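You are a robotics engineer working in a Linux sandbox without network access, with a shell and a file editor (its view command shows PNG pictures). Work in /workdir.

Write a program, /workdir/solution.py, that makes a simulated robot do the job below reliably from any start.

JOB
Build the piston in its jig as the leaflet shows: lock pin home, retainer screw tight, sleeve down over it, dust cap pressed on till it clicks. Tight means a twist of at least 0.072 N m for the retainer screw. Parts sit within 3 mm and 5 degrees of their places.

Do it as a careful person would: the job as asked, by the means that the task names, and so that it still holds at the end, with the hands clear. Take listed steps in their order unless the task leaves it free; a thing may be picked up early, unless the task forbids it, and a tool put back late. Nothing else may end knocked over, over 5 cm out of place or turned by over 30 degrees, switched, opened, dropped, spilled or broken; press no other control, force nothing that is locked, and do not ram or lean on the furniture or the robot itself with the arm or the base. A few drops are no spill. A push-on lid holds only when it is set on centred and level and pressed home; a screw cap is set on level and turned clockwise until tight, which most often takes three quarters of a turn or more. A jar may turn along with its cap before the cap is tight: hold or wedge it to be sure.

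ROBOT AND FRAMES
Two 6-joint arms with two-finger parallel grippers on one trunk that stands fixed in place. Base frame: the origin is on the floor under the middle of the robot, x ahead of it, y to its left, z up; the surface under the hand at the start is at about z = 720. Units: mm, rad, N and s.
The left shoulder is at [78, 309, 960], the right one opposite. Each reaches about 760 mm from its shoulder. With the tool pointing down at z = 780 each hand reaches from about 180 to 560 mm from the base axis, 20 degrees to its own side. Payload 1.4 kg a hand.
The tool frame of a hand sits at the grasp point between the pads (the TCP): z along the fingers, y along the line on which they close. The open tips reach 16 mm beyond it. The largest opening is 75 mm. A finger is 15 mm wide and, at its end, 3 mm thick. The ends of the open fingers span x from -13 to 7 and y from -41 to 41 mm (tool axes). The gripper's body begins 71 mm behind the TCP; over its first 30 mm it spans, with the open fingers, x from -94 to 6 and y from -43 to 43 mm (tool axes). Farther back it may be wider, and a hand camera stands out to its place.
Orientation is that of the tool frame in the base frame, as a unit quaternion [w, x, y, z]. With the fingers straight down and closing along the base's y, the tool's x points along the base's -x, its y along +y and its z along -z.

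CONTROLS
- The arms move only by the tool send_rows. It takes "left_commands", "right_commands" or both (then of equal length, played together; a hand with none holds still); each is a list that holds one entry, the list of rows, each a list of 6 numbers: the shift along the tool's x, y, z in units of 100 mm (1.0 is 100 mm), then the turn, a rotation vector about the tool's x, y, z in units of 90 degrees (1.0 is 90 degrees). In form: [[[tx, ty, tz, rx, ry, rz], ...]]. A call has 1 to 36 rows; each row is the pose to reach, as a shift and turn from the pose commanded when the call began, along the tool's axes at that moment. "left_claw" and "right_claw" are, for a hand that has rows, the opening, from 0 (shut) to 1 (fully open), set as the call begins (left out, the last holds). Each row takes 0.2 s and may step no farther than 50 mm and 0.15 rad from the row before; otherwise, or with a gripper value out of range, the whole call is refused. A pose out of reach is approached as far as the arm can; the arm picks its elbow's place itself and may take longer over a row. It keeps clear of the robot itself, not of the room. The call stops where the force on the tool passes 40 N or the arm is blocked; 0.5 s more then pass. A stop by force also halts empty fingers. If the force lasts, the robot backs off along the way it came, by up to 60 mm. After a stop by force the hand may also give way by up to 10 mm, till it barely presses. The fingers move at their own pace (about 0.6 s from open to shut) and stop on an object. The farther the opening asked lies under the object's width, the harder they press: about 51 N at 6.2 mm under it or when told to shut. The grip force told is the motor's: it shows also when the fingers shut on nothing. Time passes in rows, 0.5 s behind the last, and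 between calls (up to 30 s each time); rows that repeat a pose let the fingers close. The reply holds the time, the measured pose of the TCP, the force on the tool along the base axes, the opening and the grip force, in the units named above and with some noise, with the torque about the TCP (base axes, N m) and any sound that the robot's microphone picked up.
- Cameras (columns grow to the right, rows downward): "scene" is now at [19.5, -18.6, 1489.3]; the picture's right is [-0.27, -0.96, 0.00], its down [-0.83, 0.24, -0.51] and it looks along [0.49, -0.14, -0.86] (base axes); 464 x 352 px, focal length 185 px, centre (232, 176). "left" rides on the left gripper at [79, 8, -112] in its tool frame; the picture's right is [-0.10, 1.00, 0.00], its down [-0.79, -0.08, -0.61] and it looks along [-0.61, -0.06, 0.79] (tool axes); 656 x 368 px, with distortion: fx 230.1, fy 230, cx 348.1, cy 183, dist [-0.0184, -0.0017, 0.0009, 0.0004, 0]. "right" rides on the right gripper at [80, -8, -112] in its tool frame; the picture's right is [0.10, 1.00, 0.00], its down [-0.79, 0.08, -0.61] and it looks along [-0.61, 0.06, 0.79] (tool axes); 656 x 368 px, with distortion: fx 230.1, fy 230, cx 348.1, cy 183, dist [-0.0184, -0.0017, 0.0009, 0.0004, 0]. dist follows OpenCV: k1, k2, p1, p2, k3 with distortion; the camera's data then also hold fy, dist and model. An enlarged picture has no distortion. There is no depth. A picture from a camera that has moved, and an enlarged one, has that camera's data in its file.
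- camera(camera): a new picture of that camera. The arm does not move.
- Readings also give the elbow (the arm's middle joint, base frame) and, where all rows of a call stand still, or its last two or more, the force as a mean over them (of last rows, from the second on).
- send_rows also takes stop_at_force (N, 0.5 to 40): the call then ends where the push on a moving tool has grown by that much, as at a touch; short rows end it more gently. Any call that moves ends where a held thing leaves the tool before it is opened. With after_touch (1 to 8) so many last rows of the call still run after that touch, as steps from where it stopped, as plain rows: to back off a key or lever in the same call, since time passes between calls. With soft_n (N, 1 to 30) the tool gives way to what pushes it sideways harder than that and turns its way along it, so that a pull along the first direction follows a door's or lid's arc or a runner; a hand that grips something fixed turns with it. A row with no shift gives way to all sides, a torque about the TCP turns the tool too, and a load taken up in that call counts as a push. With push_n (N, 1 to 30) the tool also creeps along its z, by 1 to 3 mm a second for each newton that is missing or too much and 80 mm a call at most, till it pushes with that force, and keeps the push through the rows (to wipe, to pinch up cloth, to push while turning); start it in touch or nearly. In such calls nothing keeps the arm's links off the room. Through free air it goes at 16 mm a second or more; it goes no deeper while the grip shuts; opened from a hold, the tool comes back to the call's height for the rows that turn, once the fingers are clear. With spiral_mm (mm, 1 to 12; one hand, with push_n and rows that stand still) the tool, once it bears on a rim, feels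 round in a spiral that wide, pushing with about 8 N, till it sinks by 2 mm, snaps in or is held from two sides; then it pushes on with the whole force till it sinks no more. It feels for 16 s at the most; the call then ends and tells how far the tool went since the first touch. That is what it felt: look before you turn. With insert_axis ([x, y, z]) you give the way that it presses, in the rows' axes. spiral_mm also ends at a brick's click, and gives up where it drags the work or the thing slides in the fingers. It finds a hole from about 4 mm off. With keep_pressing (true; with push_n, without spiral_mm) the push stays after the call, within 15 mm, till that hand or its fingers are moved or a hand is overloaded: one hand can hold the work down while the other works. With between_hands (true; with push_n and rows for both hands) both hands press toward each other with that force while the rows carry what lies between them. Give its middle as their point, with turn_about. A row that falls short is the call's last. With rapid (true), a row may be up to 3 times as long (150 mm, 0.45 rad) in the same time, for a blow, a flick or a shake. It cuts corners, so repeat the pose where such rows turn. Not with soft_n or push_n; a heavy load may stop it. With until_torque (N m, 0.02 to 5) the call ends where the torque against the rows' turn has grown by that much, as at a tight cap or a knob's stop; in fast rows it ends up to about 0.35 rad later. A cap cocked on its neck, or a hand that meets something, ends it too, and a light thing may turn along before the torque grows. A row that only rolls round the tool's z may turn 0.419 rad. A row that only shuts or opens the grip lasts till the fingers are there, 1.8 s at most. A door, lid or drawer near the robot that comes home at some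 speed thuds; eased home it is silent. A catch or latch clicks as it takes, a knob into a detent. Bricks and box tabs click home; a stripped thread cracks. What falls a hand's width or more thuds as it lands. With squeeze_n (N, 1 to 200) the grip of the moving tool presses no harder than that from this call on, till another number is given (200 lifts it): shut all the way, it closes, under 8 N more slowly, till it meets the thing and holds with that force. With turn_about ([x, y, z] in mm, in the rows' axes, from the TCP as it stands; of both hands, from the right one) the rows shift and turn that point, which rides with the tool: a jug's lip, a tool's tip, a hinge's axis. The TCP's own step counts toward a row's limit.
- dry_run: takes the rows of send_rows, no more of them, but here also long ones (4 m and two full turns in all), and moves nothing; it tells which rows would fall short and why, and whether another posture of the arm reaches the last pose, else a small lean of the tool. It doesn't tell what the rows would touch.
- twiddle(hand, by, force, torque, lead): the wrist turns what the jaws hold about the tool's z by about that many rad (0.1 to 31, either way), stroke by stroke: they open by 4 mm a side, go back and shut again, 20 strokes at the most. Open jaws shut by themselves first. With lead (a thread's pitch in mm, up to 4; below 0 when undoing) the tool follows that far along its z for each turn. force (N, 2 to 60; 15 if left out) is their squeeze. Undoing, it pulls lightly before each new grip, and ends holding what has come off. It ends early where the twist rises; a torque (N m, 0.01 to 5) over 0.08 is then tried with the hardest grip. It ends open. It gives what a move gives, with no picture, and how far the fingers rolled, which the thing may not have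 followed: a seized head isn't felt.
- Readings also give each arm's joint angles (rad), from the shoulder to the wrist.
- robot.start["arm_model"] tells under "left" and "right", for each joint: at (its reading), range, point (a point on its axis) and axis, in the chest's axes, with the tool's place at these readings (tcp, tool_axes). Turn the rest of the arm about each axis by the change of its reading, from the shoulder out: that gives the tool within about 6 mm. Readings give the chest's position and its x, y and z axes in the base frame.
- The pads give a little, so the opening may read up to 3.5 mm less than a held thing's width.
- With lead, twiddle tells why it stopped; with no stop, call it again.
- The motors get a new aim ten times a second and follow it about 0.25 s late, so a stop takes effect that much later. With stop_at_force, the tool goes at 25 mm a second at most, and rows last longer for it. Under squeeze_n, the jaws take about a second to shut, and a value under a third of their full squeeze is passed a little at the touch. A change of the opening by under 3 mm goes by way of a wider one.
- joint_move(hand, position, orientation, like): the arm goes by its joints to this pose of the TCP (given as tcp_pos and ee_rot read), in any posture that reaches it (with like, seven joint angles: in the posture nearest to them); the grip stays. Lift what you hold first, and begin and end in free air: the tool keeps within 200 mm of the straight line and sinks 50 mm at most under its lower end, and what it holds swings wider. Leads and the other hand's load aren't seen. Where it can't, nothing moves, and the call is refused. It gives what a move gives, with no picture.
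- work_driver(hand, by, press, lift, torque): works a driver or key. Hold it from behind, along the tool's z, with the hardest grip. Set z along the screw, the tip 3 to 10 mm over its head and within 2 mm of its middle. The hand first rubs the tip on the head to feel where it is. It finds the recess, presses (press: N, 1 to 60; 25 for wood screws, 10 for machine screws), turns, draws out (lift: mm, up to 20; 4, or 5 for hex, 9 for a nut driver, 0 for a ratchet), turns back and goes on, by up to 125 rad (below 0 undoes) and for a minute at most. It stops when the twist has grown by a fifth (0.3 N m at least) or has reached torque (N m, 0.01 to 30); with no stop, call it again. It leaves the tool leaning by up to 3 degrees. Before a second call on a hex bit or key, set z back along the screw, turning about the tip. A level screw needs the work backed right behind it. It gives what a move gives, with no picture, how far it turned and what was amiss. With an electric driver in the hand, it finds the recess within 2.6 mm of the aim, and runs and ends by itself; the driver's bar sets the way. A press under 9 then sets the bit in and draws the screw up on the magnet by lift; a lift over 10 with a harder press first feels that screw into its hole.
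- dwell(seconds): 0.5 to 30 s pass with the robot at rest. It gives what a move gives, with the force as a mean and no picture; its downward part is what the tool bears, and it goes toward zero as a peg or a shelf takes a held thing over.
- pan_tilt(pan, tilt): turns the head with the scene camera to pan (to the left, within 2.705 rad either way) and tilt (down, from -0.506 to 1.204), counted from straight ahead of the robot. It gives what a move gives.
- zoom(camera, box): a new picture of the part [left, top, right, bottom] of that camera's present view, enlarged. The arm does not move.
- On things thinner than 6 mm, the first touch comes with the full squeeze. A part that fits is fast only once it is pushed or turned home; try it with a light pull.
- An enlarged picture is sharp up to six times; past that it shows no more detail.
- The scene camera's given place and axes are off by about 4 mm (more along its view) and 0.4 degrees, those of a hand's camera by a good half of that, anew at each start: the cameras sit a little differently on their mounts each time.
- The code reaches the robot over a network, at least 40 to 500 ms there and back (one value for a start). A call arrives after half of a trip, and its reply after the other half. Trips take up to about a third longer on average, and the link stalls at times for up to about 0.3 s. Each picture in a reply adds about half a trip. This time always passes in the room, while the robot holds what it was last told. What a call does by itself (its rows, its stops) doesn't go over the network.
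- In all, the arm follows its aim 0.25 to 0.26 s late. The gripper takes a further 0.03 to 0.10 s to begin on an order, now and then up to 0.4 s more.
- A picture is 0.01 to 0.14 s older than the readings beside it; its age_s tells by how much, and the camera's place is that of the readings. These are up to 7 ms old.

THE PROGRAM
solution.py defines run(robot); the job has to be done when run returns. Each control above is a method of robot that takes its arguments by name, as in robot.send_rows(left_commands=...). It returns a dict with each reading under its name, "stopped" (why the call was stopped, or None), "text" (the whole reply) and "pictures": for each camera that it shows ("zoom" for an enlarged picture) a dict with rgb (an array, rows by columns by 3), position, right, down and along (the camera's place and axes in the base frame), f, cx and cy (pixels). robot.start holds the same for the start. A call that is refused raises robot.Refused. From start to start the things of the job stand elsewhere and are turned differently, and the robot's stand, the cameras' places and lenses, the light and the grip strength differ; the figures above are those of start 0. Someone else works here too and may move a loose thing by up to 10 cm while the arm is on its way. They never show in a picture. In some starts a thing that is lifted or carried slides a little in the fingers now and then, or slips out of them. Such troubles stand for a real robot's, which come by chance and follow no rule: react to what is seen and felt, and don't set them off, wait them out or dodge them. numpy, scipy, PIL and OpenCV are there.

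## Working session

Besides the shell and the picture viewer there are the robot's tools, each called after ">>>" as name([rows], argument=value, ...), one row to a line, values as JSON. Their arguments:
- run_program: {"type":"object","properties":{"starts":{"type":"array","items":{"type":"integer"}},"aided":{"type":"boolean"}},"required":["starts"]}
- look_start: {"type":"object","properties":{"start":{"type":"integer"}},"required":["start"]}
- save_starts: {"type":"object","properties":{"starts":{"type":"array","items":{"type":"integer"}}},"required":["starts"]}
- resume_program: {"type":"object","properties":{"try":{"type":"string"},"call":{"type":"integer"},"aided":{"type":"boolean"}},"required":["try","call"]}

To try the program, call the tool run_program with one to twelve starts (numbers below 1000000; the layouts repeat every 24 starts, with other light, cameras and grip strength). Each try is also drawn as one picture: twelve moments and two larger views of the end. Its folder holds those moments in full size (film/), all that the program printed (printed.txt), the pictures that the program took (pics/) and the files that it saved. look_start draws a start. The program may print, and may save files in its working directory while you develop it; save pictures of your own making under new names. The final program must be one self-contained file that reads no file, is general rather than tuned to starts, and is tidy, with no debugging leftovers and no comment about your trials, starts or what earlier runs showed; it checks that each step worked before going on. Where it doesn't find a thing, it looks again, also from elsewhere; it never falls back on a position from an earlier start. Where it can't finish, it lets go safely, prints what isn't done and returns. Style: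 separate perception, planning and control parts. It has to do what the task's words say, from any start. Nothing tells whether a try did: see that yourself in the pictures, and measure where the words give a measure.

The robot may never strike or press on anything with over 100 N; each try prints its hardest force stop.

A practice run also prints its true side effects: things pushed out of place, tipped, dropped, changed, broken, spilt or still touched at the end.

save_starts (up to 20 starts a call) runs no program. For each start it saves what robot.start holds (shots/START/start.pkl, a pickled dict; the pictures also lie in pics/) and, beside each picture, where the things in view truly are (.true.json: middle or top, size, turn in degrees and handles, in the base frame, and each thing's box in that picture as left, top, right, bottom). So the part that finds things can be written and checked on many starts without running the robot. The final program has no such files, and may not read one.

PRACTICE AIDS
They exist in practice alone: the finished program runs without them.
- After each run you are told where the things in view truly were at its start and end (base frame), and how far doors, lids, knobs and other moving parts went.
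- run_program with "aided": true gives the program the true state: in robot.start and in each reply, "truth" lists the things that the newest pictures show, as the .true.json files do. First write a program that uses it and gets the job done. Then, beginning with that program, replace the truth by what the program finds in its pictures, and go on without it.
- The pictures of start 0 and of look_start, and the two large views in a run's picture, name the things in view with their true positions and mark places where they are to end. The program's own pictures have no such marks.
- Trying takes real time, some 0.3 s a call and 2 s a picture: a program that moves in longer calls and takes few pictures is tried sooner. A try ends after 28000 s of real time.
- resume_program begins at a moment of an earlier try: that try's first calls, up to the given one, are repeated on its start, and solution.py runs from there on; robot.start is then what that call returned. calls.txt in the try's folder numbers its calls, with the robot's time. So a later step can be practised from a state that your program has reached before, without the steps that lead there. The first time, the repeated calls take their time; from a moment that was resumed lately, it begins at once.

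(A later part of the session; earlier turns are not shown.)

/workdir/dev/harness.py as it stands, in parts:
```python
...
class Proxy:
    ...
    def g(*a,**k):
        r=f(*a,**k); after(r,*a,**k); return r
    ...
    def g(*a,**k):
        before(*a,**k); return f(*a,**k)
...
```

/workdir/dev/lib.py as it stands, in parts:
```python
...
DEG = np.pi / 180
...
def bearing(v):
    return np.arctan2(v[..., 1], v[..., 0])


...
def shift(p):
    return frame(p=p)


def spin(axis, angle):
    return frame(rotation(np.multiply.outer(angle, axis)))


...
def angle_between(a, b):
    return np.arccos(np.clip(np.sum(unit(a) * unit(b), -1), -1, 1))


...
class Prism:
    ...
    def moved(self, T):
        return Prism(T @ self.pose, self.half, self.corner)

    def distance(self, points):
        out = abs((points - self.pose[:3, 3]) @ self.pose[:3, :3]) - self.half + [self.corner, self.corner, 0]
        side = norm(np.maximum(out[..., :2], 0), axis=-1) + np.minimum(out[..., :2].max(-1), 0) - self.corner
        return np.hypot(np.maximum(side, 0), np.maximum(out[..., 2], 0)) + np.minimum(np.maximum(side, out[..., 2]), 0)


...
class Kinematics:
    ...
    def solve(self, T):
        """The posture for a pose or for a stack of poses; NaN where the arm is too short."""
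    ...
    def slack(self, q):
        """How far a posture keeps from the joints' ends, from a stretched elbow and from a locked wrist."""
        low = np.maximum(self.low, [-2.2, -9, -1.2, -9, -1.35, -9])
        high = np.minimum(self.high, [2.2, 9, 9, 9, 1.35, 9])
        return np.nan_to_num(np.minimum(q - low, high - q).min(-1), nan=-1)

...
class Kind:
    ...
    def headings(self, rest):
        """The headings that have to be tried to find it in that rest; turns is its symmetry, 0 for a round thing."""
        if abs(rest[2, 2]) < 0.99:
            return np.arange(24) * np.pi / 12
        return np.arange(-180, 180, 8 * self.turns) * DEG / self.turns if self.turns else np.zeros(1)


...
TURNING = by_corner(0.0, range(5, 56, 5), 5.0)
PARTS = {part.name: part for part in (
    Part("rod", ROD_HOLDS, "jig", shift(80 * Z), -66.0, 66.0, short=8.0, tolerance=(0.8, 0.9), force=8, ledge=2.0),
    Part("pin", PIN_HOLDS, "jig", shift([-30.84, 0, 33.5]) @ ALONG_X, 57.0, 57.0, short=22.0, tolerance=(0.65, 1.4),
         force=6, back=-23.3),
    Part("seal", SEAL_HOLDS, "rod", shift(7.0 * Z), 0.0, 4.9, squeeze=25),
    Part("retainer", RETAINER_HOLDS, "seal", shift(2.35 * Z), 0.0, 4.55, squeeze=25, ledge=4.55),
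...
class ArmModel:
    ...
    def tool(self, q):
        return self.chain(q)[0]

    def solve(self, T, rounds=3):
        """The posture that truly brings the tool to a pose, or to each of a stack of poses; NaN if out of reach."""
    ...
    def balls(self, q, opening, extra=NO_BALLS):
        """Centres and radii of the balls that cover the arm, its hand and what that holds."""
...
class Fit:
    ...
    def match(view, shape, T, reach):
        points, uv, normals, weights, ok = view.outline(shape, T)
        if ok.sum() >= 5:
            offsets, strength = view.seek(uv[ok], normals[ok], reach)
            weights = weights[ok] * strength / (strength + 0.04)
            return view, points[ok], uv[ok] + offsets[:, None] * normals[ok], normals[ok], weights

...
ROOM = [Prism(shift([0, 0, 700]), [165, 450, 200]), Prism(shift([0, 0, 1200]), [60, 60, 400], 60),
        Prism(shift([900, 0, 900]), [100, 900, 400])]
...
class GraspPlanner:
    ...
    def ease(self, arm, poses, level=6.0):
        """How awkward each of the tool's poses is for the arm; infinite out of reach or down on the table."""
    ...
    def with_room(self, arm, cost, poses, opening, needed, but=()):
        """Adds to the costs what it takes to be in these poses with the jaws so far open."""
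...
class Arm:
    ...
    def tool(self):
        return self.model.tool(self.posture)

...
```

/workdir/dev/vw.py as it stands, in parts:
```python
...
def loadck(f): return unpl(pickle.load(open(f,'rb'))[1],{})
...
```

```bash
cd /workdir; W=210 dev/p.sh 028_start1/ 300 460 2>/dev/null | head -150; ls runs/028_start1 | head -30
```

```text
calls.txt
ck_pin.pkl
ck_retainer.pkl
ck_rod.pkl
ck_seal.pkl
ck_woken.pkl
film
film.png
lag.txt
pics
printed.txt
solution.py
v
```

```bash
cd /workdir; cat > dev/p.sh <<'E'
#!/bin/bash
# p.sh run [from [to]] : filtered log
f=/workdir/runs/$1/printed.txt; [ -f $f ] || f=$(ls /workdir/runs/$1*/printed.txt | head -1)
grep -v -E "  reg |  load |  seated|mean force|joints allow a turn about the tool's z of:|stops so far:" $f | sed -E "s/ \[['\"].*$//" | awk -v a=${2:-0} -v b=${3:-99999} '{ if (match($0,/^\[[0-9]+ /)) n=substr($0,2,RLENGTH-2)+0; if (n>=a && n<=b) print }' | grep -v -E "${X:-NOTHING}" | cut -c1-${W:-170}
E
W=200 dev/p.sh 028_start1 305 480 | head -120
```

```text
[305 691s] examine screw right  0.7 at [ 713.76 -293.18  727.44] [-0.  0.  1.] moved [-0.97  0.79  0.  ] turn [-0.13 -0.08 -0.17] dz 0.6 scores [0.7]
[306 694s] line r off [ 2.05 -0.69  2.95] rot [ 0.08 -0.81 -0.26]
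[307 696s] line r off [-0.72  0.51  0.15] rot [0.03 0.07 0.03]
[308 696s] refine screw score 0.69 seen 1.00 moved [-0.08  1.08  0.  ] turn [-0.03 -0.04  0.  ] dz 0.3
[309 699s] line r off [-2.25  0.1  -1.35] rot [-0.01  0.61  0.18]
[310 701s] line r off [ 0.55  0.07 -2.45] rot [-0.01  0.06  0.18]
[311 703s] line r off [2.55 0.47 3.67] rot [ 0.1  -0.69  0.11]
[312 705s] advance (-0.3,) off [1.01 0.51 0.51] rot [ 0.08 -0.34  0.1 ]
[313 708s] jaws r 0 -> 7.8
[314 710s] line r off [-1.34  0.33 -3.79] rot [-0.03  0.5   0.04]
[316 713s] TEST DROP screw [ 692.23 -295.5   771.84] axis [0.13 0.04 0.99]
[317 716s] jaws r 75.0 -> 75.0
screw: test drop
[324 721s] pick_out screw [ 694. -295.  727.] [-0.  0.  1.]
[326 732s] examine screw right {'fallen': True} 0.7 at [ 692.71 -293.43  727.5 ] [ 0. -0.  1.] moved [-1.29  1.45  0.02] turn [ 0.07  0.15 -0.  ] dz -0.2 scores [0.69 0.7  0.42 0.55 0.37 0.69]
[326 732s]    truth [('electric cross screwdriver', None, None), ('electric cross screwdriver shaft', None, None), ('retainer screw', None, None)]
[326 732s] choose screw right hold 0 seat cost 5.9 spare 18 skew 0 tilt 39 slope 0 | tilt 39 slope 0
[328 750s] examine screw right  0.69 at [ 693.87 -295.7   727.5 ] [ 0. -0.  1.] moved [ 1.16 -2.28  0.  ] turn [ 0.03  0.09 -0.01] dz -0.1 scores [0.69]
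[329 753s] line r off [ 0.75 -0.12 -1.63] rot [-0.29 -0.29  0.45]
[330 755s] line r off [-1.25  0.94  0.17] rot [-0.    0.25  0.21]
[331 755s] refine screw score 0.72 seen 1.00 moved [-1.04  0.06  0.  ] turn [-0.18 -0.19  0.  ] dz -1.0
[332 758s] line r off [-1.01 -0.01  0.1 ] rot [-0.07  0.26  0.05]
[333 760s] advance (-0.3,) off [-1.45  0.58 -0.19] rot [-0.02  0.36  0.15]
[334 762s] jaws r 0 -> 8.0
[335 764s] line r off [-2.56 -0.   -8.82] rot [ 0.03  0.93 -0.05]
[343 791s] measure screw tip [ 1.42 -0.94 24.18] axis [-1.07 -0.41] spin -120.0
[349 810s] line_up True lead 1 miss [ 0.45  0.57 -0.13 -0.42 -0.29  0.39]
[353 810s] measure screw tip [ 0.47  0.97 14.51] axis [ 0.06 -1.28] spin -120.6
[358 826s] line r off [-0.66 -0.68 -4.18] rot [-0.52  0.44  0.06]
[359 828s] line_up True lead 1 miss [-0.78  0.37 -0.44  0.06  0.21  0.05]
[363 828s] measure screw tip [ 0.89 -2.56 15.98] axis [-1.09  0.69] spin -120.1
[368 845s] line_up True lead 1 miss [ 0.18  0.58 -0.01 -0.51  0.31  0.33]
[372 845s] measure screw tip [ 1.34  1.27 14.6 ] axis [-1.77 -0.11] spin -120.5
[375 855s] line_up True lead 1 miss [-0.28 -0.06  0.13 -0.38  0.26 -0.05]
[376 858s] advance (1.0,) off [-0.13  0.13  0.85] rot [ 0.73 -0.47  0.04]
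[377 860s]   lean F 0.0 off [0.08 0.69 1.46] rot [ 0.14 -0.14  0.01] read [-2.  -0.6  0.5]
[377 860s] feed None left 0.5
[382 861s] measure screw tip [-0.   -1.83  7.8 ] axis [0.46 0.48] spin -120.2
[384 868s] jaws r 18.8 -> 18.8
[385 871s] line r off [-0.05 -0.33 -1.1 ] rot [-0.14  0.35  0.07]
[389 871s] inspect screw score 0.57 edges 0.63 worst 0.61 col 0.98 [   0.28    0.03    4.78   -1.19   -0.01 -120.23] misfit [4.78 0.29 0.98]
[389 871s] choose_stroke right 4 tilt 50
[389 871s] choose_stroke right 4 tilt 50
[392 888s] jaws r 21.0 -> 20.7
[394 894s] line r off [ 0.92 -0.2   0.97] rot [ 0.16 -0.48  0.08]
[400 906s] line_up True lead 1 miss [ 0.3  -0.41  0.27 -0.25 -0.01  0.17]
[401 908s] advance (0.8,) off [-0.3   1.14  1.03] rot [ 0.91 -0.14 -0.45]
[402 910s] jaws r 0 -> 7.7
[404 917s] jaws r 21.0 -> 20.7
[404 917s] stroke 4 met 0.025 Mz 0.060 tw -0.010 w 7.7 end [0.34 3.03 0.24] seat [-0.85 -1.09]
[408 925s] line_up True lead 1 miss [-0.54 -0.39  0.08  0.14  0.11  0.05]
[409 927s] advance (0.8,) off [0.55 0.97 0.34] rot [-0.42 -0.42 -0.18]
[410 929s] jaws r 0 -> 7.8
[412 936s] jaws r 21.0 -> 21.0
[412 936s] stroke 4 met 0.09 Mz 0.076 tw 0.105 w 7.8 end [-0.42  0.32 -0.39] seat [-0.75 -1.09]
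[417 946s] line_up True lead 1 miss [ 0.09 -0.2   0.07  0.1  -0.02 -0.01]
[418 948s] advance (0.8,) off [0.07 0.43 0.18] rot [-0.19 -0.08  0.03]
[419 950s] jaws r 0 -> 7.7
[421 956s] jaws r 21.0 -> 21.0
[421 956s] stroke 4 met 0.034 Mz 0.089 tw -0.022 w 7.7 end [ 0.01 -1.37 -0.38] seat [-0.49 -0.71]
[425 964s] line_up True lead 1 miss [ 0.23 -0.34  0.46  0.08 -0.07  0.07]
[426 966s] advance (0.8,) off [0.47 0.91 1.48] rot [-0.04 -0.13 -0.17]
[427 968s] advance (1.5,) off [-0.09  1.19 -0.09] rot [-0.08  0.05 -0.11]
[428 971s] jaws r 0 -> 7.9
[430 977s] jaws r 21.0 -> 20.8
[430 977s] stroke 4 met 0.056 Mz 0.072 tw 0.040 w 7.9 end [-0.02  1.27 -0.52] seat [-0.17 -0.93]
[434 984s] line_up True lead 1 miss [ 0.61 -0.47  0.13  0.13 -0.2  -0.25]
[435 987s] advance (0.8,) off [0.58 1.88 2.45] rot [-0.16  0.1   0.83]
[436 989s] advance (1.5,) off [0.22 2.01 0.18] rot [-0.24  0.28  0.88]
[437 991s] jaws r 0 -> 7.7
[439 998s] jaws r 21.0 -> 20.7
[439 998s] stroke 4 met 0.026 Mz 0.079 tw -0.027 w 7.7 end [ 0.41 -0.87 -0.4 ] seat [ 0.24 -0.4 ]
[442 1001s] line_up False lead 1 miss [ 0.62 -0.71 -0.24  0.08 -0.14  0.01]
[443 1005s] advance (0.8,) off [-0.98  1.69 -0.09] rot [0.01 0.31 0.09]
[444 1007s] jaws r 0 -> 7.6
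[446 1013s] jaws r 21.0 -> 20.6
[446 1013s] stroke 4 met 0.071 Mz 0.074 tw 0.068 w 7.6 end [-1.14  1.69 -0.59] seat [ 0.1  -0.65]
[449 1017s] line_up False lead 1 miss [ 0.61  0.29 -0.47 -0.04 -0.09  0.  ]
[450 1020s] advance (0.8,) off [-1.33  0.39  0.02] rot [0.24 0.34 0.31]
[451 1022s] jaws r 0 -> 8.0
[453 1029s] jaws r 21.0 -> 20.9
[453 1029s] stroke 4 met 0.039 Mz 0.061 tw 0.017 w 8.0 end [-0.44 -1.03 -0.2 ] seat [-0.1  -0.54]
[457 1036s] line_up True lead 1 miss [-0.29 -0.73  0.4  -0.21  0.    0.28]
[458 1039s] advance (0.8,) off [1.32 0.8  1.78] rot [ 0.82 -0.38 -0.87]
[459 1041s] advance (1.5,) off [ 1.12 -0.29  1.3 ] rot [ 0.73 -0.32 -0.9 ]
[460 1043s] jaws r 0 -> 7.6
[462 1049s] jaws r 21.0 -> 20.8
[462 1049s] stroke 4 met 0.044 Mz 0.058 tw 0.031 w 7.6 end [-0.18  0.95  0.66] seat [-0.39 -1.07]
[467 1060s] line_up True lead 1 miss [-0.7  -0.55 -0.46  0.08  0.04 -0.28]
[468 1062s] advance (0.8,) off [ 0.31  1.1  -0.31] rot [-0.38  0.11  0.89]
[469 1064s] jaws r 0 -> 7.6
[471 1070s] jaws r 21.0 -> 20.8
[471 1070s] stroke 4 met 0.021 Mz 0.058 tw -0.016 w 7.6 end [-0.06 -1.47 -0.49] seat [-0.25 -0.33]
[476 1081s] line_up True lead 1 miss [-0.65 -0.17 -0.2   0.14 -0.05 -0.22]
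[477 1083s] advance (0.8,) off [ 1.05 -0.06  0.81] rot [-0.5   0.18  0.71]
[478 1085s] jaws r 0 -> 7.9
[480 1092s] jaws r 21.0 -> 21.1
[480 1092s] stroke 4 met 0.076 Mz 0.090 tw 0.063 w 7.9 end [-0.06 -1.79  0.07] seat [-0.33 -0.66]
```

```bash
cd /workdir; grep -H -E "choose_stroke" runs/02[5678]_start*/printed.txt | cut -c1-120; grep -c "stroke " runs/02[5678]_start*/printed.txt; grep -H MOUNTED runs/02[4567]*/printed.txt | cut -c1-170
```

```text
runs/026_start0/printed.txt:[502 998s] choose_stroke right 15 tilt 10
runs/026_start0/printed.txt:[502 998s] choose_stroke right 6 tilt 15
runs/026_start0/printed.txt:[617 1289s] choose_stroke right 15 tilt 10
runs/026_start0/printed.txt:[617 1289s] choose_stroke right 6 tilt 15
runs/026_start0/printed.txt:[1008 2150s] choose_stroke right 15 tilt 10
runs/026_start0/printed.txt:[1008 2150s] choose_stroke right 6 tilt 15
runs/026_start0/printed.txt:[1428 3059s] choose_stroke right 15 tilt 10
runs/026_start0/printed.txt:[1428 3059s] choose_stroke right 6 tilt 15
runs/026_start0/printed.txt:[1886 4035s] choose_stroke right 15 tilt 10
runs/026_start0/printed.txt:[1886 4035s] choose_stroke right 6 tilt 15
runs/026_start0/printed.txt:[2304 4952s] choose_stroke right 15 tilt 10
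runs/026_start0/printed.txt:[2304 4952s] choose_stroke right 6 tilt 15
runs/026_start6/printed.txt:[434 1042s] choose_stroke right 15 tilt 5
runs/026_start6/printed.txt:[434 1042s] choose_stroke right 6 tilt 5
runs/026_start6/printed.txt:[814 1946s] choose_stroke right 15 tilt 5
runs/026_start6/printed.txt:[814 1946s] choose_stroke right 6 tilt 5
runs/026_start6/printed.txt:[1193 2844s] choose_stroke right 15 tilt 5
runs/026_start6/printed.txt:[1193 2844s] choose_stroke right 6 tilt 5
runs/026_start6/printed.txt:[1567 3816s] choose_stroke right 15 tilt 5
runs/026_start6/printed.txt:[1567 3816s] choose_stroke right 6 tilt 5
runs/026_start6/printed.txt:[1939 4782s] choose_stroke right 15 tilt 5
runs/026_start6/printed.txt:[1939 4782s] choose_stroke right 6 tilt 5
runs/026_start9/printed.txt:[327 660s] choose_stroke right 15 tilt 10
runs/026_start9/printed.txt:[327 660s] choose_stroke right 6 tilt 10
runs/026_start9/printed.txt:[740 1568s] choose_stroke right 15 tilt 10
runs/026_start9/printed.txt:[740 1568s] choose_stroke right 6 tilt 10
runs/026_start9/printed.txt:[1161 2428s] choose_stroke right 15 tilt 10
runs/026_start9/printed.txt:[1161 2428s] choose_stroke right 6 tilt 10
runs/026_start9/printed.txt:[1267 2669s] choose_stroke right 15 tilt 10
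runs/026_start9/printed.txt:[1267 2669s] choose_stroke right 6 tilt 10
runs/026_start9/printed.txt:[1386 2918s] choose_stroke right 15 tilt 10
runs/026_start9/printed.txt:[1386 2918s] choose_stroke right 6 tilt 10
runs/026_start9/printed.txt:[1811 3785s] choose_stroke right 15 tilt 10
runs/026_start9/printed.txt:[1811 3785s] choose_stroke right 6 tilt 10
runs/027_start4/printed.txt:[330 725s] choose_stroke right 15 tilt 10
runs/027_start4/printed.txt:[330 725s] choose_stroke right 7 tilt 15
runs/027_start9/printed.txt:[457 919s] choose_stroke right 15 tilt 10
runs/027_start9/printed.txt:[457 919s] choose_stroke right 7 tilt 10
runs/028_start1/printed.txt:[389 871s] choose_stroke right 4 tilt 50
runs/028_start1/printed.txt:[389 871s] choose_stroke right 4 tilt 50
runs/028_start1/printed.txt:[898 2063s] choose_stroke right 4 tilt 55
runs/028_start1/printed.txt:[898 2063s] choose_stroke right 4 tilt 55
runs/028_start1/printed.txt:[1058 2455s] choose_stroke right 4 tilt 55
runs/028_start1/printed.txt:[1058 2455s] choose_stroke right 4 tilt 55
runs/028_start1/printed.txt:[1081 2512s] choose_stroke right 4 tilt 55
runs/028_start1/printed.txt:[1081 2512s] choose_stroke right 4 tilt 55
runs/028_start1/printed.txt:[1119 2633s] choose_stroke right 4 tilt 55
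runs/028_start1/printed.txt:[1119 2633s] choose_stroke right 4 tilt 55
runs/028_start10/printed.txt:[491 1060s] choose_stroke right 15 tilt 15
runs/028_start10/printed.txt:[491 1060s] choose_stroke right 7 tilt 15
runs/028_start4/printed.txt:[434 1006s] choose_stroke right 15 tilt 10
runs/028_start4/printed.txt:[434 1006s] choose_stroke right 7 tilt 15
runs/025_start0/printed.txt:15
runs/026_start0/printed.txt:209
runs/026_start3/printed.txt:0
runs/026_start6/printed.txt:228
runs/026_start9/printed.txt:211
runs/027_start1/printed.txt:0
runs/027_start10/printed.txt:0
runs/027_start4/printed.txt:20
runs/027_start9/printed.txt:28
runs/028_start1/printed.txt:94
runs/028_start10/printed.txt:21
runs/028_start2/printed.txt:0
runs/028_start4/printed.txt:20
runs/026_start0/printed.txt:MOUNTED ['jig', 'rod', 'pin', 'seal', 'retainer', 'sleeve']
runs/026_start3/printed.txt:MOUNTED ['jig', 'rod', 'seal', 'retainer']
runs/026_start9/printed.txt:MOUNTED ['jig', 'rod', 'seal', 'retainer', 'sleeve']
runs/027_start1/printed.txt:MOUNTED ['jig', 'rod', 'pin', 'seal', 'retainer'] t 751
runs/027_start10/printed.txt:MOUNTED ['jig', 'rod', 'pin', 'seal'] t 781
runs/027_start4/printed.txt:MOUNTED ['jig', 'rod', 'pin', 'seal', 'retainer', 'screw', 'sleeve', 'cap'] t 1434
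runs/027_start9/printed.txt:MOUNTED ['jig', 'rod', 'pin', 'seal', 'retainer', 'screw', 'sleeve', 'cap'] t 1792
```

```bash
cd /workdir; W=130 X="line_up|advance|jaws" dev/p.sh 028_start1 480 1200 | head -170
```

```text
[480 1092s] stroke 4 met 0.076 Mz 0.090 tw 0.063 w 7.9 end [-0.06 -1.79  0.07] seat [-0.33 -0.66]
[487 1107s] stroke 4 met 0.068 Mz 0.099 tw 0.038 w 7.8 end [-0.41  0.49 -0.87] seat [-1.1  -0.79]
[497 1131s] stroke 4 met 0.048 Mz 0.072 tw 0.024 w 7.8 end [-0.22 -0.85  0.04] seat [-0.62 -1.25]
[505 1150s] stroke 4 met 0.091 Mz 0.078 tw 0.103 w 7.7 end [-0.77  0.25 -0.39] seat [-0.39 -0.89]
[512 1165s] stroke 4 met 0.073 Mz 0.133 tw 0.013 w 7.9 end [-0.29  1.05 -0.57] seat [-0.48 -0.76]
[521 1186s] stroke 4 met 0.046 Mz 0.112 tw -0.019 w 7.9 end [ 0.21  1.19 -0.52] seat [ 0.09 -0.92]
[530 1207s] stroke 4 met 0.006 Mz 0.037 tw -0.025 w 7.9 end [ 0.89 -0.45 -0.35] seat [-0.04 -0.62]
[540 1230s] stroke 4 met 0.064 Mz 0.059 tw 0.069 w 7.8 end [ 0.8  -1.8  -0.28] seat [-0.27 -0.63]
[548 1249s] stroke 4 met 0.069 Mz 0.074 tw 0.064 w 8.0 end [-0.34  0.79 -0.51] seat [-0.02 -0.68]
[558 1272s] stroke 4 met 0.06 Mz 0.075 tw 0.045 w 7.8 end [ 0.05  0.66 -0.59] seat [-0.05 -0.43]
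[566 1291s] stroke 4 met 0.077 Mz 0.073 tw 0.081 w 7.8 end [-0.18 -0.81 -0.64] seat [ 0.12 -0.53]
[574 1309s] stroke 4 met 0.037 Mz 0.042 tw 0.032 w 7.5 end [-0.52  0.6  -0.67] seat [-0.38 -1.53]
[582 1327s] stroke 4 met 0.074 Mz 0.053 tw 0.095 w 7.6 end [-0.55  0.44 -0.55] seat [-0.29 -1.02]
[589 1344s] stroke 4 met 0.039 Mz 0.058 tw 0.020 w 7.5 end [-0.75  1.02 -0.21] seat [-0.36 -1.05]
[599 1367s] stroke 4 met 0.042 Mz 0.073 tw 0.011 w 7.9 end [ 0.14 -1.43 -0.57] seat [-0.69 -0.76]
[609 1391s] stroke 4 met 0.011 Mz 0.018 tw 0.004 w 7.8 end [ 1.16 -0.82  0.16] seat [-0.29 -0.51]
[616 1407s] stroke 4 met 0.118 Mz 0.099 tw 0.137 w 7.6 end [-0.32  1.29 -0.43] seat [ 0.03 -0.48]
[624 1425s] stroke 4 met 0.031 Mz 0.055 tw 0.007 w 7.8 end [ 0.3  -1.34 -0.52] seat [-0.32 -0.63]
[631 1441s] stroke 4 met 0.06 Mz 0.100 tw 0.021 w 7.6 end [-0.08 -0.48 -0.35] seat [-0.51 -0.94]
[638 1457s] stroke 4 met 0.087 Mz 0.080 tw 0.093 w 7.6 end [-0.88  0.9  -0.69] seat [-0.03 -1.26]
[645 1472s] stroke 4 met 0.047 Mz 0.045 tw 0.050 w 8.1 end [-0.26 -1.9  -0.35] seat [ 0.25 -1.01]
[653 1491s] stroke 4 met 0.07 Mz 0.082 tw 0.059 w 7.9 end [ 0.08  0.52 -0.36] seat [ 0.2  -1.14]
[663 1514s] stroke 4 met 0.087 Mz 0.065 tw 0.110 w 7.7 end [ 1.36 -2.1  -0.61] seat [ 0.35 -0.54]
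[670 1530s] stroke 4 met 0.063 Mz 0.083 tw 0.043 w 7.8 end [-0.29  1.16 -0.27] seat [-0.01 -0.81]
[677 1546s] stroke 4 met 0.049 Mz 0.067 tw 0.031 w 7.6 end [-0.07  0.57 -0.55] seat [-0.72 -1.08]
[685 1564s] stroke 4 met 0.054 Mz 0.045 tw 0.063 w 7.9 end [ 0.44 -0.97 -0.54] seat [-0.5  -0.71]
[695 1589s] stroke 4 met 0.024 Mz 0.017 tw 0.030 w 7.9 end [-0.12  1.26 -0.66] seat [-0.4  -0.77]
[703 1607s] stroke 4 met 0.09 Mz 0.094 tw 0.086 w 8.0 end [-0.59 -0.61 -0.64] seat [-0.6 -0.1]
[712 1628s] stroke 4 met 0.075 Mz 0.110 tw 0.040 w 7.7 end [ 0.16  0.61 -0.92] seat [-0.26 -0.67]
[721 1650s] stroke 4 met 0.055 Mz 0.057 tw 0.053 w 7.8 end [ 0.94 -0.99 -0.45] seat [ 0.04 -0.2 ]
[729 1668s] stroke 4 met 0.047 Mz 0.078 tw 0.016 w 7.9 end [ 0.79  1.22 -0.21] seat [-0.62 -0.87]
[739 1693s] stroke 4 met 0.045 Mz 0.037 tw 0.053 w 7.7 end [ 0.23 -1.71 -0.55] seat [ 0.39 -0.29]
[747 1711s] stroke 4 met 0.061 Mz 0.108 tw 0.013 w 7.5 end [ 1.01  1.37 -0.41] seat [-0.22 -0.67]
[754 1727s] stroke 4 met 0.07 Mz 0.049 tw 0.091 w 7.7 end [-0.11  1.47 -0.73] seat [-0.68 -0.72]
[762 1746s] stroke 4 met 0.06 Mz 0.069 tw 0.052 w 8.1 end [ 0.19 -1.   -0.39] seat [-0.44 -0.6 ]
[769 1762s] stroke 4 met 0.081 Mz 0.070 tw 0.093 w 7.5 end [-0.71  1.47 -0.82] seat [-0.67 -0.89]
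[778 1783s] stroke 4 met 0.039 Mz 0.058 tw 0.020 w 7.9 end [ 0.55 -0.81 -0.44] seat [-0.59 -1.15]
[785 1799s] stroke 4 met 0.071 Mz 0.039 tw 0.102 w 7.6 end [-0.33  0.88 -0.69] seat [-0.62 -1.27]
[793 1817s] stroke 4 met 0.047 Mz 0.046 tw 0.048 w 7.9 end [-0.38 -0.72 -0.45] seat [-0.67 -0.43]
[801 1836s] stroke 4 met 0.057 Mz 0.068 tw 0.047 w 7.6 end [-0.09  0.81 -0.73] seat [-0.98 -1.34]
[812 1862s] stroke 4 met 0.066 Mz 0.048 tw 0.085 w 7.9 end [ 0.49 -1.13 -0.6 ] seat [-0.88 -1.16]
[820 1880s] stroke 4 met 0.078 Mz 0.082 tw 0.075 w 7.9 end [-0.18  1.37 -0.35] seat [ 0.08 -0.92]
[827 1896s] stroke 4 met 0.047 Mz 0.044 tw 0.051 w 8.0 end [ 0.11 -0.87 -0.87] seat [-0.35 -1.11]
[835 1915s] stroke 4 met 0.064 Mz 0.085 tw 0.043 w 7.6 end [ 0.9  -0.83 -0.75] seat [-0.83 -0.58]
[845 1938s] stroke 4 met 0.076 Mz 0.044 tw 0.109 w 7.9 end [-0.74  0.34 -0.5 ] seat [ 0.18 -0.94]
[852 1954s] stroke 4 met 0.073 Mz 0.072 tw 0.075 w 8.0 end [-0.08  0.86 -0.64] seat [-0.45 -0.96]
[859 1970s] stroke 4 met 0.086 Mz 0.080 tw 0.092 w 7.6 end [ 0.03 -0.42 -0.57] seat [-0.8  -0.68]
[868 1991s] stroke 4 met 0.068 Mz 0.051 tw 0.086 w 7.8 end [-0.49  0.21 -0.67] seat [-0.81 -1.44]
[876 2010s] stroke 4 met 0.078 Mz 0.100 tw 0.056 w 7.9 end [-0.14 -0.74 -0.78] seat [-0.66 -0.73]
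[883 2026s] stroke 4 met 0.046 Mz 0.053 tw 0.039 w 7.6 end [-0.43  1.22 -0.76] seat [-0.67 -1.11]
[890 2042s] stroke 4 met 0.079 Mz 0.101 tw 0.058 w 7.7 end [-0.1  -1.2  -0.33] seat [-0.37 -0.99]
[892 2048s] line r off [-0.11  0.42  0.03] rot [0.04 0.06 0.18]
screw: the screw does not come tight
[898 2063s] inspect screw score 0.51 edges 0.58 worst 0.53 col 0.98 [   0.76    0.48    0.32   -0.62   -0.7  -120.23] misfit [0.32
[898 2063s] choose_stroke right 4 tilt 55
[898 2063s] choose_stroke right 4 tilt 55
[902 2085s] line r off [ 0.89  0.   -1.7 ] rot [ 0.25 -0.35 -0.13]
[909 2101s] stroke 4 met 0.076 Mz 0.084 tw 0.067 w 7.7 end [0.29 1.4  0.3 ] seat [-0.75 -0.58]
[918 2123s] stroke 4 met 0.113 Mz 0.118 tw 0.108 w 8.0 end [-0.35 -0.72 -0.14] seat [-0.51 -0.03]
[925 2140s] stroke 4 met 0.085 Mz 0.062 tw 0.109 w 7.7 end [-0.11  1.31 -0.82] seat [-0.98  0.05]
[933 2159s] stroke 4 met 0.043 Mz 0.062 tw 0.025 w 7.9 end [-0.19  1.12 -0.31] seat [-1.19  0.02]
[943 2183s] stroke 4 met 0.05 Mz 0.068 tw 0.032 w 7.7 end [ 0.24  0.28 -0.41] seat [-1.11 -0.48]
[950 2200s] stroke 4 met 0.052 Mz 0.094 tw 0.010 w 7.6 end [-0.35  0.4  -0.84] seat [-1.18 -0.79]
[959 2222s] stroke 4 met 0.093 Mz 0.109 tw 0.077 w 8.1 end [-0.48  0.3  -0.78] seat [-1.1  -0.49]
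[969 2246s] stroke 4 met 0.031 Mz 0.021 tw 0.041 w 7.7 end [-0.18 -0.09 -0.1 ] seat [-1.22 -0.62]
[976 2263s] stroke 4 met 0.043 Mz 0.070 tw 0.015 w 7.9 end [-0.31  1.02 -0.58] seat [-1.39 -0.8 ]
[984 2282s] stroke 4 met 0.067 Mz 0.041 tw 0.093 w 7.6 end [0.01 1.27 0.75] seat [-1.16 -0.19]
[993 2304s] stroke 4 met 0.05 Mz 0.076 tw 0.024 w 7.7 end [-0.06  0.97 -0.67] seat [-1.3  -0.06]
[1001 2323s] stroke 4 met 0.061 Mz 0.094 tw 0.029 w 7.7 end [-0.37  0.99 -0.44] seat [-1.21 -0.47]
[1008 2340s] stroke 4 met 0.077 Mz 0.098 tw 0.056 w 7.3 end [-0.97  1.42 -0.72] seat [-1.37 -0.65]
[1018 2365s] stroke 4 met 0.069 Mz 0.133 tw 0.005 w 7.8 end [ 0.18 -0.25 -0.32] seat [-1.45 -0.87]
[1027 2386s] stroke 4 met 0.104 Mz 0.110 tw 0.097 w 7.9 end [-0.4   0.55 -0.83] seat [-1.34 -0.46]
[1034 2403s] stroke 4 met 0.13 Mz 0.116 tw 0.144 w 7.3 end [-1.13  0.95 -0.53] seat [-1.91 -0.54]
[1042 2423s] stroke 4 met None seat [-1.71 -0.37]
   [reply 1047] stopped in row 7 (right hand): the held thing left the tool; the commanded pose is now the measured one heard None
screw: the right arm was stopped: stopped in row 7 (right hand): the held thing left the tool; the commanded pose is now the measu
[1052 2441s] line r off [-0.46  0.02  1.06] rot [ 0.05 -0.2   0.04]
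[1058 2455s] inspect screw score 0.55 edges 0.64 worst 0.56 col 0.98 [   0.85   -1.81   -0.03   -0.5     1.04 -120.23] misfit [-0.
[1058 2455s] choose_stroke right 4 tilt 55
[1058 2455s] choose_stroke right 4 tilt 55
[1062 2474s] line r off [ 0.73 -0.66  0.08] rot [ 0.31 -0.72 -0.26]
   [reply 1069] stopped in row 5 (right hand): the held thing left the tool; the commanded pose is now the measured one heard None
screw: the right arm was stopped: stopped in row 5 (right hand): the held thing left the tool; the commanded pose is now the measu
[1074 2497s] line r off [-0.6   0.15 -0.36] rot [-0.22  0.37  0.03]
[1081 2512s] inspect screw score 0.58 edges 0.67 worst 0.64 col 0.98 [   1.27   -2.3    -0.71   -0.46    1.99 -120.23] misfit [-0.
[1081 2512s] choose_stroke right 4 tilt 55
[1081 2512s] choose_stroke right 4 tilt 55
[1085 2533s] line r off [ 0.61 -0.09  0.71] rot [-0.03  0.   -0.1 ]
[1092 2548s] stroke 4 met 0.132 Mz 0.135 tw 0.129 w 7.3 end [-0.32  1.06  0.51] seat [-0.87 -0.49]
[1101 2570s] stroke 4 met 0.207 Mz 0.251 tw 0.162 w 7.8 end [-0.74  1.11 -0.33] seat [-1.46 -0.75]
[1110 2593s] stroke 4 met 0.216 Mz 0.204 tw 0.227 w 7.6 end [ 0.1  -1.25 -0.5 ] seat [-1.57 -0.34]
[1111 2595s] line r off [1.67 0.98 5.31] rot [ 0.28 -0.55 -0.04]
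screw: no free way for the left arm
[1119 2633s] inspect screw score 0.50 edges 0.57 worst 0.41 col 0.98 [   0.8    -2.32    0.52   -0.45    2.08 -120.22] misfit [0.5
[1119 2633s] choose_stroke right 4 tilt 55
[1119 2633s] choose_stroke right 4 tilt 55
[1123 2657s] line r off [ 0.44 -1.24 -0.96] rot [ 0.06 -0.34 -0.19]
[1129 2668s] stroke 4 met None seat [-1.88  0.23]
[1136 2680s] stroke 4 met None seat [-1.62  0.2 ]
   [reply 1144] stopped in row 16 (right hand): the held thing left the tool; the commanded pose is now the measured one heard Non
[1147 2701s] stroke 4 met None seat [-1.26  0.55]
   [reply 1155] stopped in row 18 (right hand): the held thing left the tool; the commanded pose is now the measured one heard Non
[1158 2725s] stroke 4 met None seat [-2.05 -0.23]
[1159 2728s] line r off [ 0.42  0.12 -0.  ] rot [ 0.06 -0.27  0.02]
screw: the screw does not come tight
FAILED screw the screw is not home after 6 tries
[1160 2734s] choose cap right hold 0 seat cost 3.8 spare 17 skew 0 tilt 25 slope 0 | tilt 25 slope 0
[1163 2744s] examine cap right  0.66 at [433.24 -22.81 728.74] [ 0.01 -0.01  1.  ] moved [-0.47  2.27  0.  ] turn [0.47 0.45 0.07]
[1164 2746s] line r off [ 0.13  0.36 -0.64] rot [ 0.24  0.01 -0.56]
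[1165 2748s] line r off [-0.66 -0.69 -0.45] rot [-0.11  0.27  0.27]
[1166 2748s] refine cap score 0.70 seen 0.99 moved [ 1.2  -1.16  0.  ] turn [ 0.   -0.13 -0.  ] dz -0.1
[1167 2751s] line r off [ 1.11 -0.97 -0.14] rot [-0.24 -0.17 -0.04]
[1169 2756s] line r off [ 0.6  -0.09 -5.07] rot [-0.11  0.11 -0.  ]
[1170 2756s] no drop pose
[1170 2756s] FETCHED cap
[1173 2767s] line r off [-0.81  0.37  0.75] rot [ 0.29 -0.1  -0.05]
[1176 2774s] line r off [ 0.34 -0.41 -4.9 ] rot [-0.12 -0.04  0.01]
MOUNTED
```

```bash
cd /workdir/dev; cat > t27.py <<'E'
from vw import *
import sys
run,ck=sys.argv[1:3]
c=loadck(f'/workdir/runs/{run}/ck_{ck}.pkl'); b=c.bench; g=c.grasps
print({n:T[:3,3].round().tolist() for n,T in b.poses.items()})
seat=shift(b.seat(PARTS['screw'])[:3,3]); headings=np.arange(180,-181,-10)*DEG
np.set_printoptions(linewidth=250,precision=1)
for arm in c.arms:
    print(arm.side,'    ',' '.join('%4d'%round(h/DEG) for h in headings[6:-6]))
    toward=bearing(seat[:3,3]-arm.kinematics.base)
    for grasp in TURNING:
        poses=shift(seat[:3,3])@spin(Z,toward+headings)@grasp
        e=g.ease(arm,poses); cost=g.with_room(arm,e,shift(3*Z)@poses,22,2,['screw'])
        if np.isfinite(e).any(): print('tilt %3d  '%round(angle_between(grasp[:3,2],-Z)/DEG),' '.join('%4.1f'%x if np.isfinite(x) else '   x' if np.isfinite(y) else '   .' for x,y in zip(cost[6:-6],e[6:-6])))
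E
python3 t27.py 028_start1 retainer
```

```text
{'leaflet': [793.0, -103.0, 720.0], 'jig': [575.0, -200.0, 720.0], 'stand': [656.0, -449.0, 719.0], 'driver': [654.0, -449.0, 738.0], 'board': [478.0, -419.0, 720.0], 'fork': [635.0, 0.0, 720.0], 'rest': [519.0, -40.0, 720.0], 'cap': [434.0, -25.0, 720.0], 'sleeve': [466.0, 112.0, 720.0], 'screw': [715.0, -294.0, 732.0], 'rod': [576.0, -199.0, 800.0], 'pin': [545.0, -200.0, 753.0], 'seal': [576.0, -200.0, 807.0], 'retainer': [575.0, -200.0, 810.0]}
left       120  110  100   90   80   70   60   50   40   30   20   10    0  -10  -20  -30  -40  -50  -60  -70  -80  -90 -100 -110 -120
right       120  110  100   90   80   70   60   50   40   30   20   10    0  -10  -20  -30  -40  -50  -60  -70  -80  -90 -100 -110 -120
tilt   5      .    x    .    .    .    .    .    .    .    .    .    .    .    .    .    .    .    .    .    .    .    .    .    x    .
tilt  15      .    .    .    .    .    x    x    x    x    x    x    x    x    x    x    x    x    x    x    x    .    .    .    .    .
tilt  20      .    .    .    .    x    x    x    x    x    x    x    x    x    x    x    x    x    x    x    x    x    .    .    .    .
tilt  25      .    .    .    .    x    x    x    x    x    x    x    x    x    x    x    x    x    x    x    x    x    .    .    .    .
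tilt  30      .    .    .    .    x    x    x    x    x    x    x    x    x    x    x    x    x    x    x    x  3.6    .    .    .    .
tilt  35      .    .    .    .    x    x    x    x    x    x    x    x    x    x    x    x    x    x    x  3.0  3.5    .    .    .    .
tilt  40      .    .    .    .    x    x    x    x    x    x    x    x    x    x    x    x    x    x  2.8  2.9  3.5    .    .    .    .
tilt  45      .    .    .    .    x    x    x    x    x    x    x    x    x    x    x    x    x  2.9  2.8  2.8  3.6    .    .    .    .
tilt  50      .    .    .    .    x    x    x    x    x    x    x    x    x    x    x    x    x  2.9  2.9  2.9  3.8    .    .    .    .
tilt  55      .    .    .    .    x    x    x    x    x    x    x    x    x    x    x    x  2.9  2.9  3.0  3.1  4.4    .    .    .    .
```

```bash
cd /workdir/dev; cat >> t27.py <<'E'
arm=c.arms[1]; toward=bearing(seat[:3,3]-arm.kinematics.base)
for grasp in TURNING[2::2]:
  for h in (40,0,-40):
    T=shift(3*Z)@shift(seat[:3,3])@spin(Z,toward+h*DEG)@grasp; q=arm.model.solve(T[None],1)
    cen,rad=arm.model.balls(q,22); cen=cen[0]
    d={n:min((p.moved(b.poses[n]).distance(cen)-rad).min() for p in b.shapes[n].prisms) for n in b.poses}
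    d['room']=[round((p.distance(cen)-rad)[3:].min()) for p in ROOM]
    print(round(angle_between(grasp[:3,2],-Z)/DEG),h,{n:np.round(v,1) for n,v in d.items() if np.min(v)<20},arm.kinematics.slack(q), (arm.model.tool(q)[0]-T)[:3,3])
E
python3 t27.py 028_start1 retainer | tail -15
```

```text
15 40 {'jig': np.float64(18.2), 'rod': np.float64(7.6), 'seal': np.float64(4.2), 'retainer': np.float64(1.5)} [0.6] [-0.2 -0.3 -2.4]
15 0 {'jig': np.float64(18.2), 'rod': np.float64(7.2), 'seal': np.float64(4.1), 'retainer': np.float64(1.4)} [0.7] [-0.2 -0.3 -2.4]
15 -40 {'jig': np.float64(18.3), 'rod': np.float64(7.1), 'seal': np.float64(4.3), 'retainer': np.float64(1.6)} [0.6] [-0.2 -0.4 -2.2]
25 40 {'jig': np.float64(18.2), 'rod': np.float64(7.3), 'seal': np.float64(4.1), 'retainer': np.float64(1.4)} [0.9] [-0.3 -0.2 -2.6]
25 0 {'jig': np.float64(18.2), 'rod': np.float64(7.1), 'seal': np.float64(4.1), 'retainer': np.float64(1.4)} [1.] [-0.3 -0.2 -2.5]
25 -40 {'jig': np.float64(18.4), 'rod': np.float64(7.1), 'seal': np.float64(4.3), 'retainer': np.float64(1.6)} [0.9] [-0.2 -0.3 -2.3]
35 40 {'jig': np.float64(18.1), 'rod': np.float64(7.1), 'seal': np.float64(4.0), 'retainer': np.float64(1.3)} [1.] [-0.4 -0.1 -2.7]
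35 0 {'jig': np.float64(18.1), 'rod': np.float64(7.1), 'seal': np.float64(4.1), 'retainer': np.float64(1.4)} [1.3] [-0.2 -0.1 -2.6]
35 -40 {'jig': np.float64(18.5), 'rod': np.float64(7.2), 'seal': np.float64(4.4), 'retainer': np.float64(1.7)} [0.9] [-0.1 -0.2 -2.3]
45 40 {'jig': np.float64(18.0), 'rod': np.float64(7.0), 'seal': np.float64(3.9), 'retainer': np.float64(1.2)} [0.8] [-0.4  0.1 -2.9]
45 0 {'jig': np.float64(18.1), 'rod': np.float64(7.1), 'seal': np.float64(4.0), 'retainer': np.float64(1.3)} [1.1] [-0.1  0.1 -2.7]
45 -40 {'jig': np.float64(18.7), 'rod': np.float64(7.4), 'seal': np.float64(4.6), 'retainer': np.float64(1.9)} [0.8] [ 0.  -0.1 -2.2]
55 40 {'jig': np.float64(17.8), 'rod': np.float64(6.8), 'seal': np.float64(3.7), 'retainer': np.float64(1.0)} [0.7] [-0.3  0.3 -3. ]
55 0 {'jig': np.float64(18.0), 'rod': np.float64(7.1), 'seal': np.float64(3.9), 'retainer': np.float64(1.2)} [0.9] [-0.   0.3 -2.7]
55 -40 {'jig': np.float64(18.8), 'rod': np.float64(7.6), 'seal': np.float64(4.8), 'retainer': np.float64(2.1)} [0.6] [ 0.2  0.1 -2. ]
```

```bash
cd /workdir; W=230 dev/p.sh 028_start10 50 150 | head -80; sed -n '1,3p' runs/028_start10/calls.txt; grep -n -i "reach" runs/028_start10/calls.txt | head
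```

```text
[50 141s] examine rod left  0.46 at [252.16 122.66 739.84] [ 0.99 -0.12  0.04] moved [-1.14 -1.65 -1.52] turn [-0.65  0.92 -2.09] dz 4.3 scores [0.46 0.42 0.24 0.22 0.24 0.38 0.23 0.24 0.21 0.42]
[51 147s] line l off [ 2.67  0.59 -0.34] rot [ 0.16 -0.74 -0.26]
[52 149s] line l off [-2.09  2.05  0.62] rot [0.38 0.44 0.04]
[53 149s] refine rod score 0.52 seen 1.00 moved [ 0.75 -0.39  0.  ] turn [-0.97 -0.81 -0.02] dz -1.7
[54 151s] line l off [-0.9   0.78 -0.4 ] rot [ 0.01  0.29 -0.45]
[55 153s] jaws l 0 -> 45.8
[56 156s] line l off [ 1.49 -0.93 -4.35] rot [-0.23 -0.58 -0.  ]
[58 163s] TEST DROP rod [ 460.09 -228.84  797.86] axis [0.45 0.89 0.01]
[59 165s] jaws l 75.0 -> 74.8
rod: test drop
[66 173s] pick_out rod [ 487. -245.  736.] [0.23 0.94 0.26]
[68 184s] examine rod right {'fallen': True} 0.56 at [ 485.95 -245.49  735.69] [0.24 0.93 0.27] moved [-0.58 -0.95  0.  ] turn [ 0.31 -2.04 -0.79] dz -1.2 scores [0.56 0.27 0.54 0.45 0.41 0.25 0.45 0.29 0.27 0.26]
[68 184s]    truth [('piston rod', None, None)]
[68 184s] choose rod right hold 3 LAY cost 11.0 spare 18 skew 0 tilt 46 slope 15 | tilt 51 slope 15
[70 210s] examine rod right  0.53 at [ 487.35 -245.92  735.69] [0.24 0.94 0.24] moved [ 1.4  -0.43  0.  ] turn [-0.85  3.22  0.51] dz 0.3 scores [0.53 0.25 0.5  0.31 0.27 0.23 0.27 0.26 0.27 0.23]
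[71 217s] line r off [-2.26  0.51 -2.07] rot [ 0.4   0.2  -0.47]
[72 220s] line r off [ 2.04 -0.79  1.77] rot [-0.41 -0.4  -0.13]
[73 220s] refine rod score 0.50 seen 1.00 moved [0.5  0.05 0.  ] turn [-0.07 -0.18 -0.05] dz -0.9
[74 222s] line r off [0.43 1.3  1.24] rot [ 0.47 -0.1  -0.21]
[75 224s] advance (-0.3,) off [0.39 0.84 1.98] rot [ 0.45 -0.06 -0.24]
[76 226s] jaws r 0 -> 6.5
[77 229s] line r off [-5.29 -1.59 -6.44] rot [-0.34  1.51 -0.08]
[81 243s] line r off [0.76 1.99 1.  ] rot [ 0.3  -0.25  0.47]
[83 246s] jaws r 25.1 -> 25.6
[84 251s] line r off [0.29 2.6  1.28] rot [ 0.54 -0.25  0.54]
[84 251s] choose rod right hold 0 seat cost 6.1 spare 17 skew 0 tilt -19 slope 19 | tilt 72 slope 0
[85 253s] jaws r 75.0 -> 74.8
[87 260s] examine rod right  0.51 at [299.6    1.35 735.82] [-0.84  0.48  0.26] moved [-0.4   1.35  0.  ] turn [ 1.35 -0.46  0.  ] dz 2.3 scores [0.51 0.26 0.51 0.29 0.34 0.25 0.48 0.27 0.25 0.24]
   [reply 88] None heard None True
rod: the right arm was stopped: out of reach
[97 275s] pick_out rod [302.   2. 736.] [-0.84  0.48  0.26]
[98 281s] jaws r 75.0 -> 75.1
[100 287s] examine rod right {'fallen': True} 0.49 at [302.11   3.52 735.82] [-0.84  0.48  0.26] moved [0.4  1.75 0.18] turn [0.15 0.1  0.01] dz 0.7 scores [0.48 0.24 0.49 0.28 0.34 0.26 0.28 0.21 0.24 0.22]
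[100 287s]    truth [('piston rod', None, None)]
[100 287s] choose rod right hold 0 seat cost 7.3 spare 17 skew 0 tilt 5 slope 1 | tilt 80 slope 0
[102 312s] examine rod right  0.53 at [300.64   3.04 735.82] [-0.84  0.48  0.26] moved [-1.47 -0.48  0.  ] turn [ 1.85 -1.22 -0.62] dz 0.1 scores [0.53 0.28 0.54 0.37 0.38 0.27 0.53 0.35 0.31 0.26]
   [reply 103] None heard None True
rod: the right arm was stopped: out of reach
[107 322s] jaws r 76.4 -> 74.8
[108 325s] line r off [-2.06 -4.95 -5.07] rot [-0.83  0.45 -0.03]
[115 332s] pick_out rod [302.   2. 736.] [-0.84  0.48  0.26]
[117 341s] examine rod left {'fallen': True} 0.58 at [302.32   0.14 735.61] [-0.84  0.48  0.26] moved [ 0.61 -1.63  0.  ] turn [ 0.18 -0.32 -0.27] dz -0.0 scores [0.58 0.3  0.58 0.28 0.28 0.3  0.43 0.3  0.26 0.24]
[117 341s]    truth [('piston rod', None, None)]
[117 341s] choose rod right hold 0 seat cost 8.3 spare 17 skew 0 tilt -17 slope 17 | tilt 72 slope 0
[120 372s] examine rod right  0.5 at [299.72   1.62 735.61] [-0.84  0.48  0.26] moved [-2.61  1.48  0.  ] turn [ 0.39 -0.    0.07] dz -0.5 scores [0.5  0.25 0.5  0.31 0.32 0.24 0.49 0.27 0.26 0.22]
   [reply 121] None heard None True
rod: the right arm was stopped: out of reach
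[130 386s] pick_out rod [302.   2. 736.] [-0.84  0.48  0.26]
[131 391s] jaws r 75.0 -> 74.9
[133 397s] examine rod right {'fallen': True} 0.48 at [302.09   3.27 735.82] [-0.84  0.48  0.26] moved [0.37 1.51 0.22] turn [ 1.66 -0.91 -0.57] dz 1.0 scores [0.47 0.28 0.48 0.34 0.34 0.25 0.36 0.27 0.31 0.24]
[133 397s]    truth [('piston rod', None, None)]
[133 397s] choose rod left hold 0 LAY cost 7.1 spare 17 skew 0 tilt -5 slope 3 | tilt -4 slope 0
[136 428s] examine rod left  0.55 at [302.28  -0.26 735.82] [-0.84  0.48  0.26] moved [ 0.19 -3.52  0.  ] turn [-0.86  0.64  0.09] dz -0.1 scores [0.55]
[137 430s] line l off [-2.06  1.12 -0.31] rot [-0.31  0.38 -0.49]
[138 432s] line l off [-1.15  0.13 -0.76] rot [ 0.13  0.1  -0.06]
[139 432s] refine rod score 0.57 seen 1.00 moved [-0.52  0.47  0.  ] turn [-0.02  0.21  0.05] dz 0.1
[140 434s] line l off [-2.22  2.87 -1.44] rot [ 0.46  0.4  -0.08]
[141 436s] line l off [-0.54  1.6  -3.68] rot [ 0.53  0.39 -0.08]
[142 437s] line l off [-1.6   1.42 -0.45] rot [ 0.49  0.42 -0.04]
[143 439s] jaws l 0 -> 46.3
[144 442s] line l off [ 0.06  0.76 -2.46] rot [ 0.11  0.08 -0.  ]
   [reply 146] stopped in row 23 (left hand): the held thing left the tool; the commanded pose is now the measured one heard None False
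rod: the rod slipped out of the fingers
1 1.3 s joint_move
2 1.3 s zoom
3 2.4 s joint_move
```

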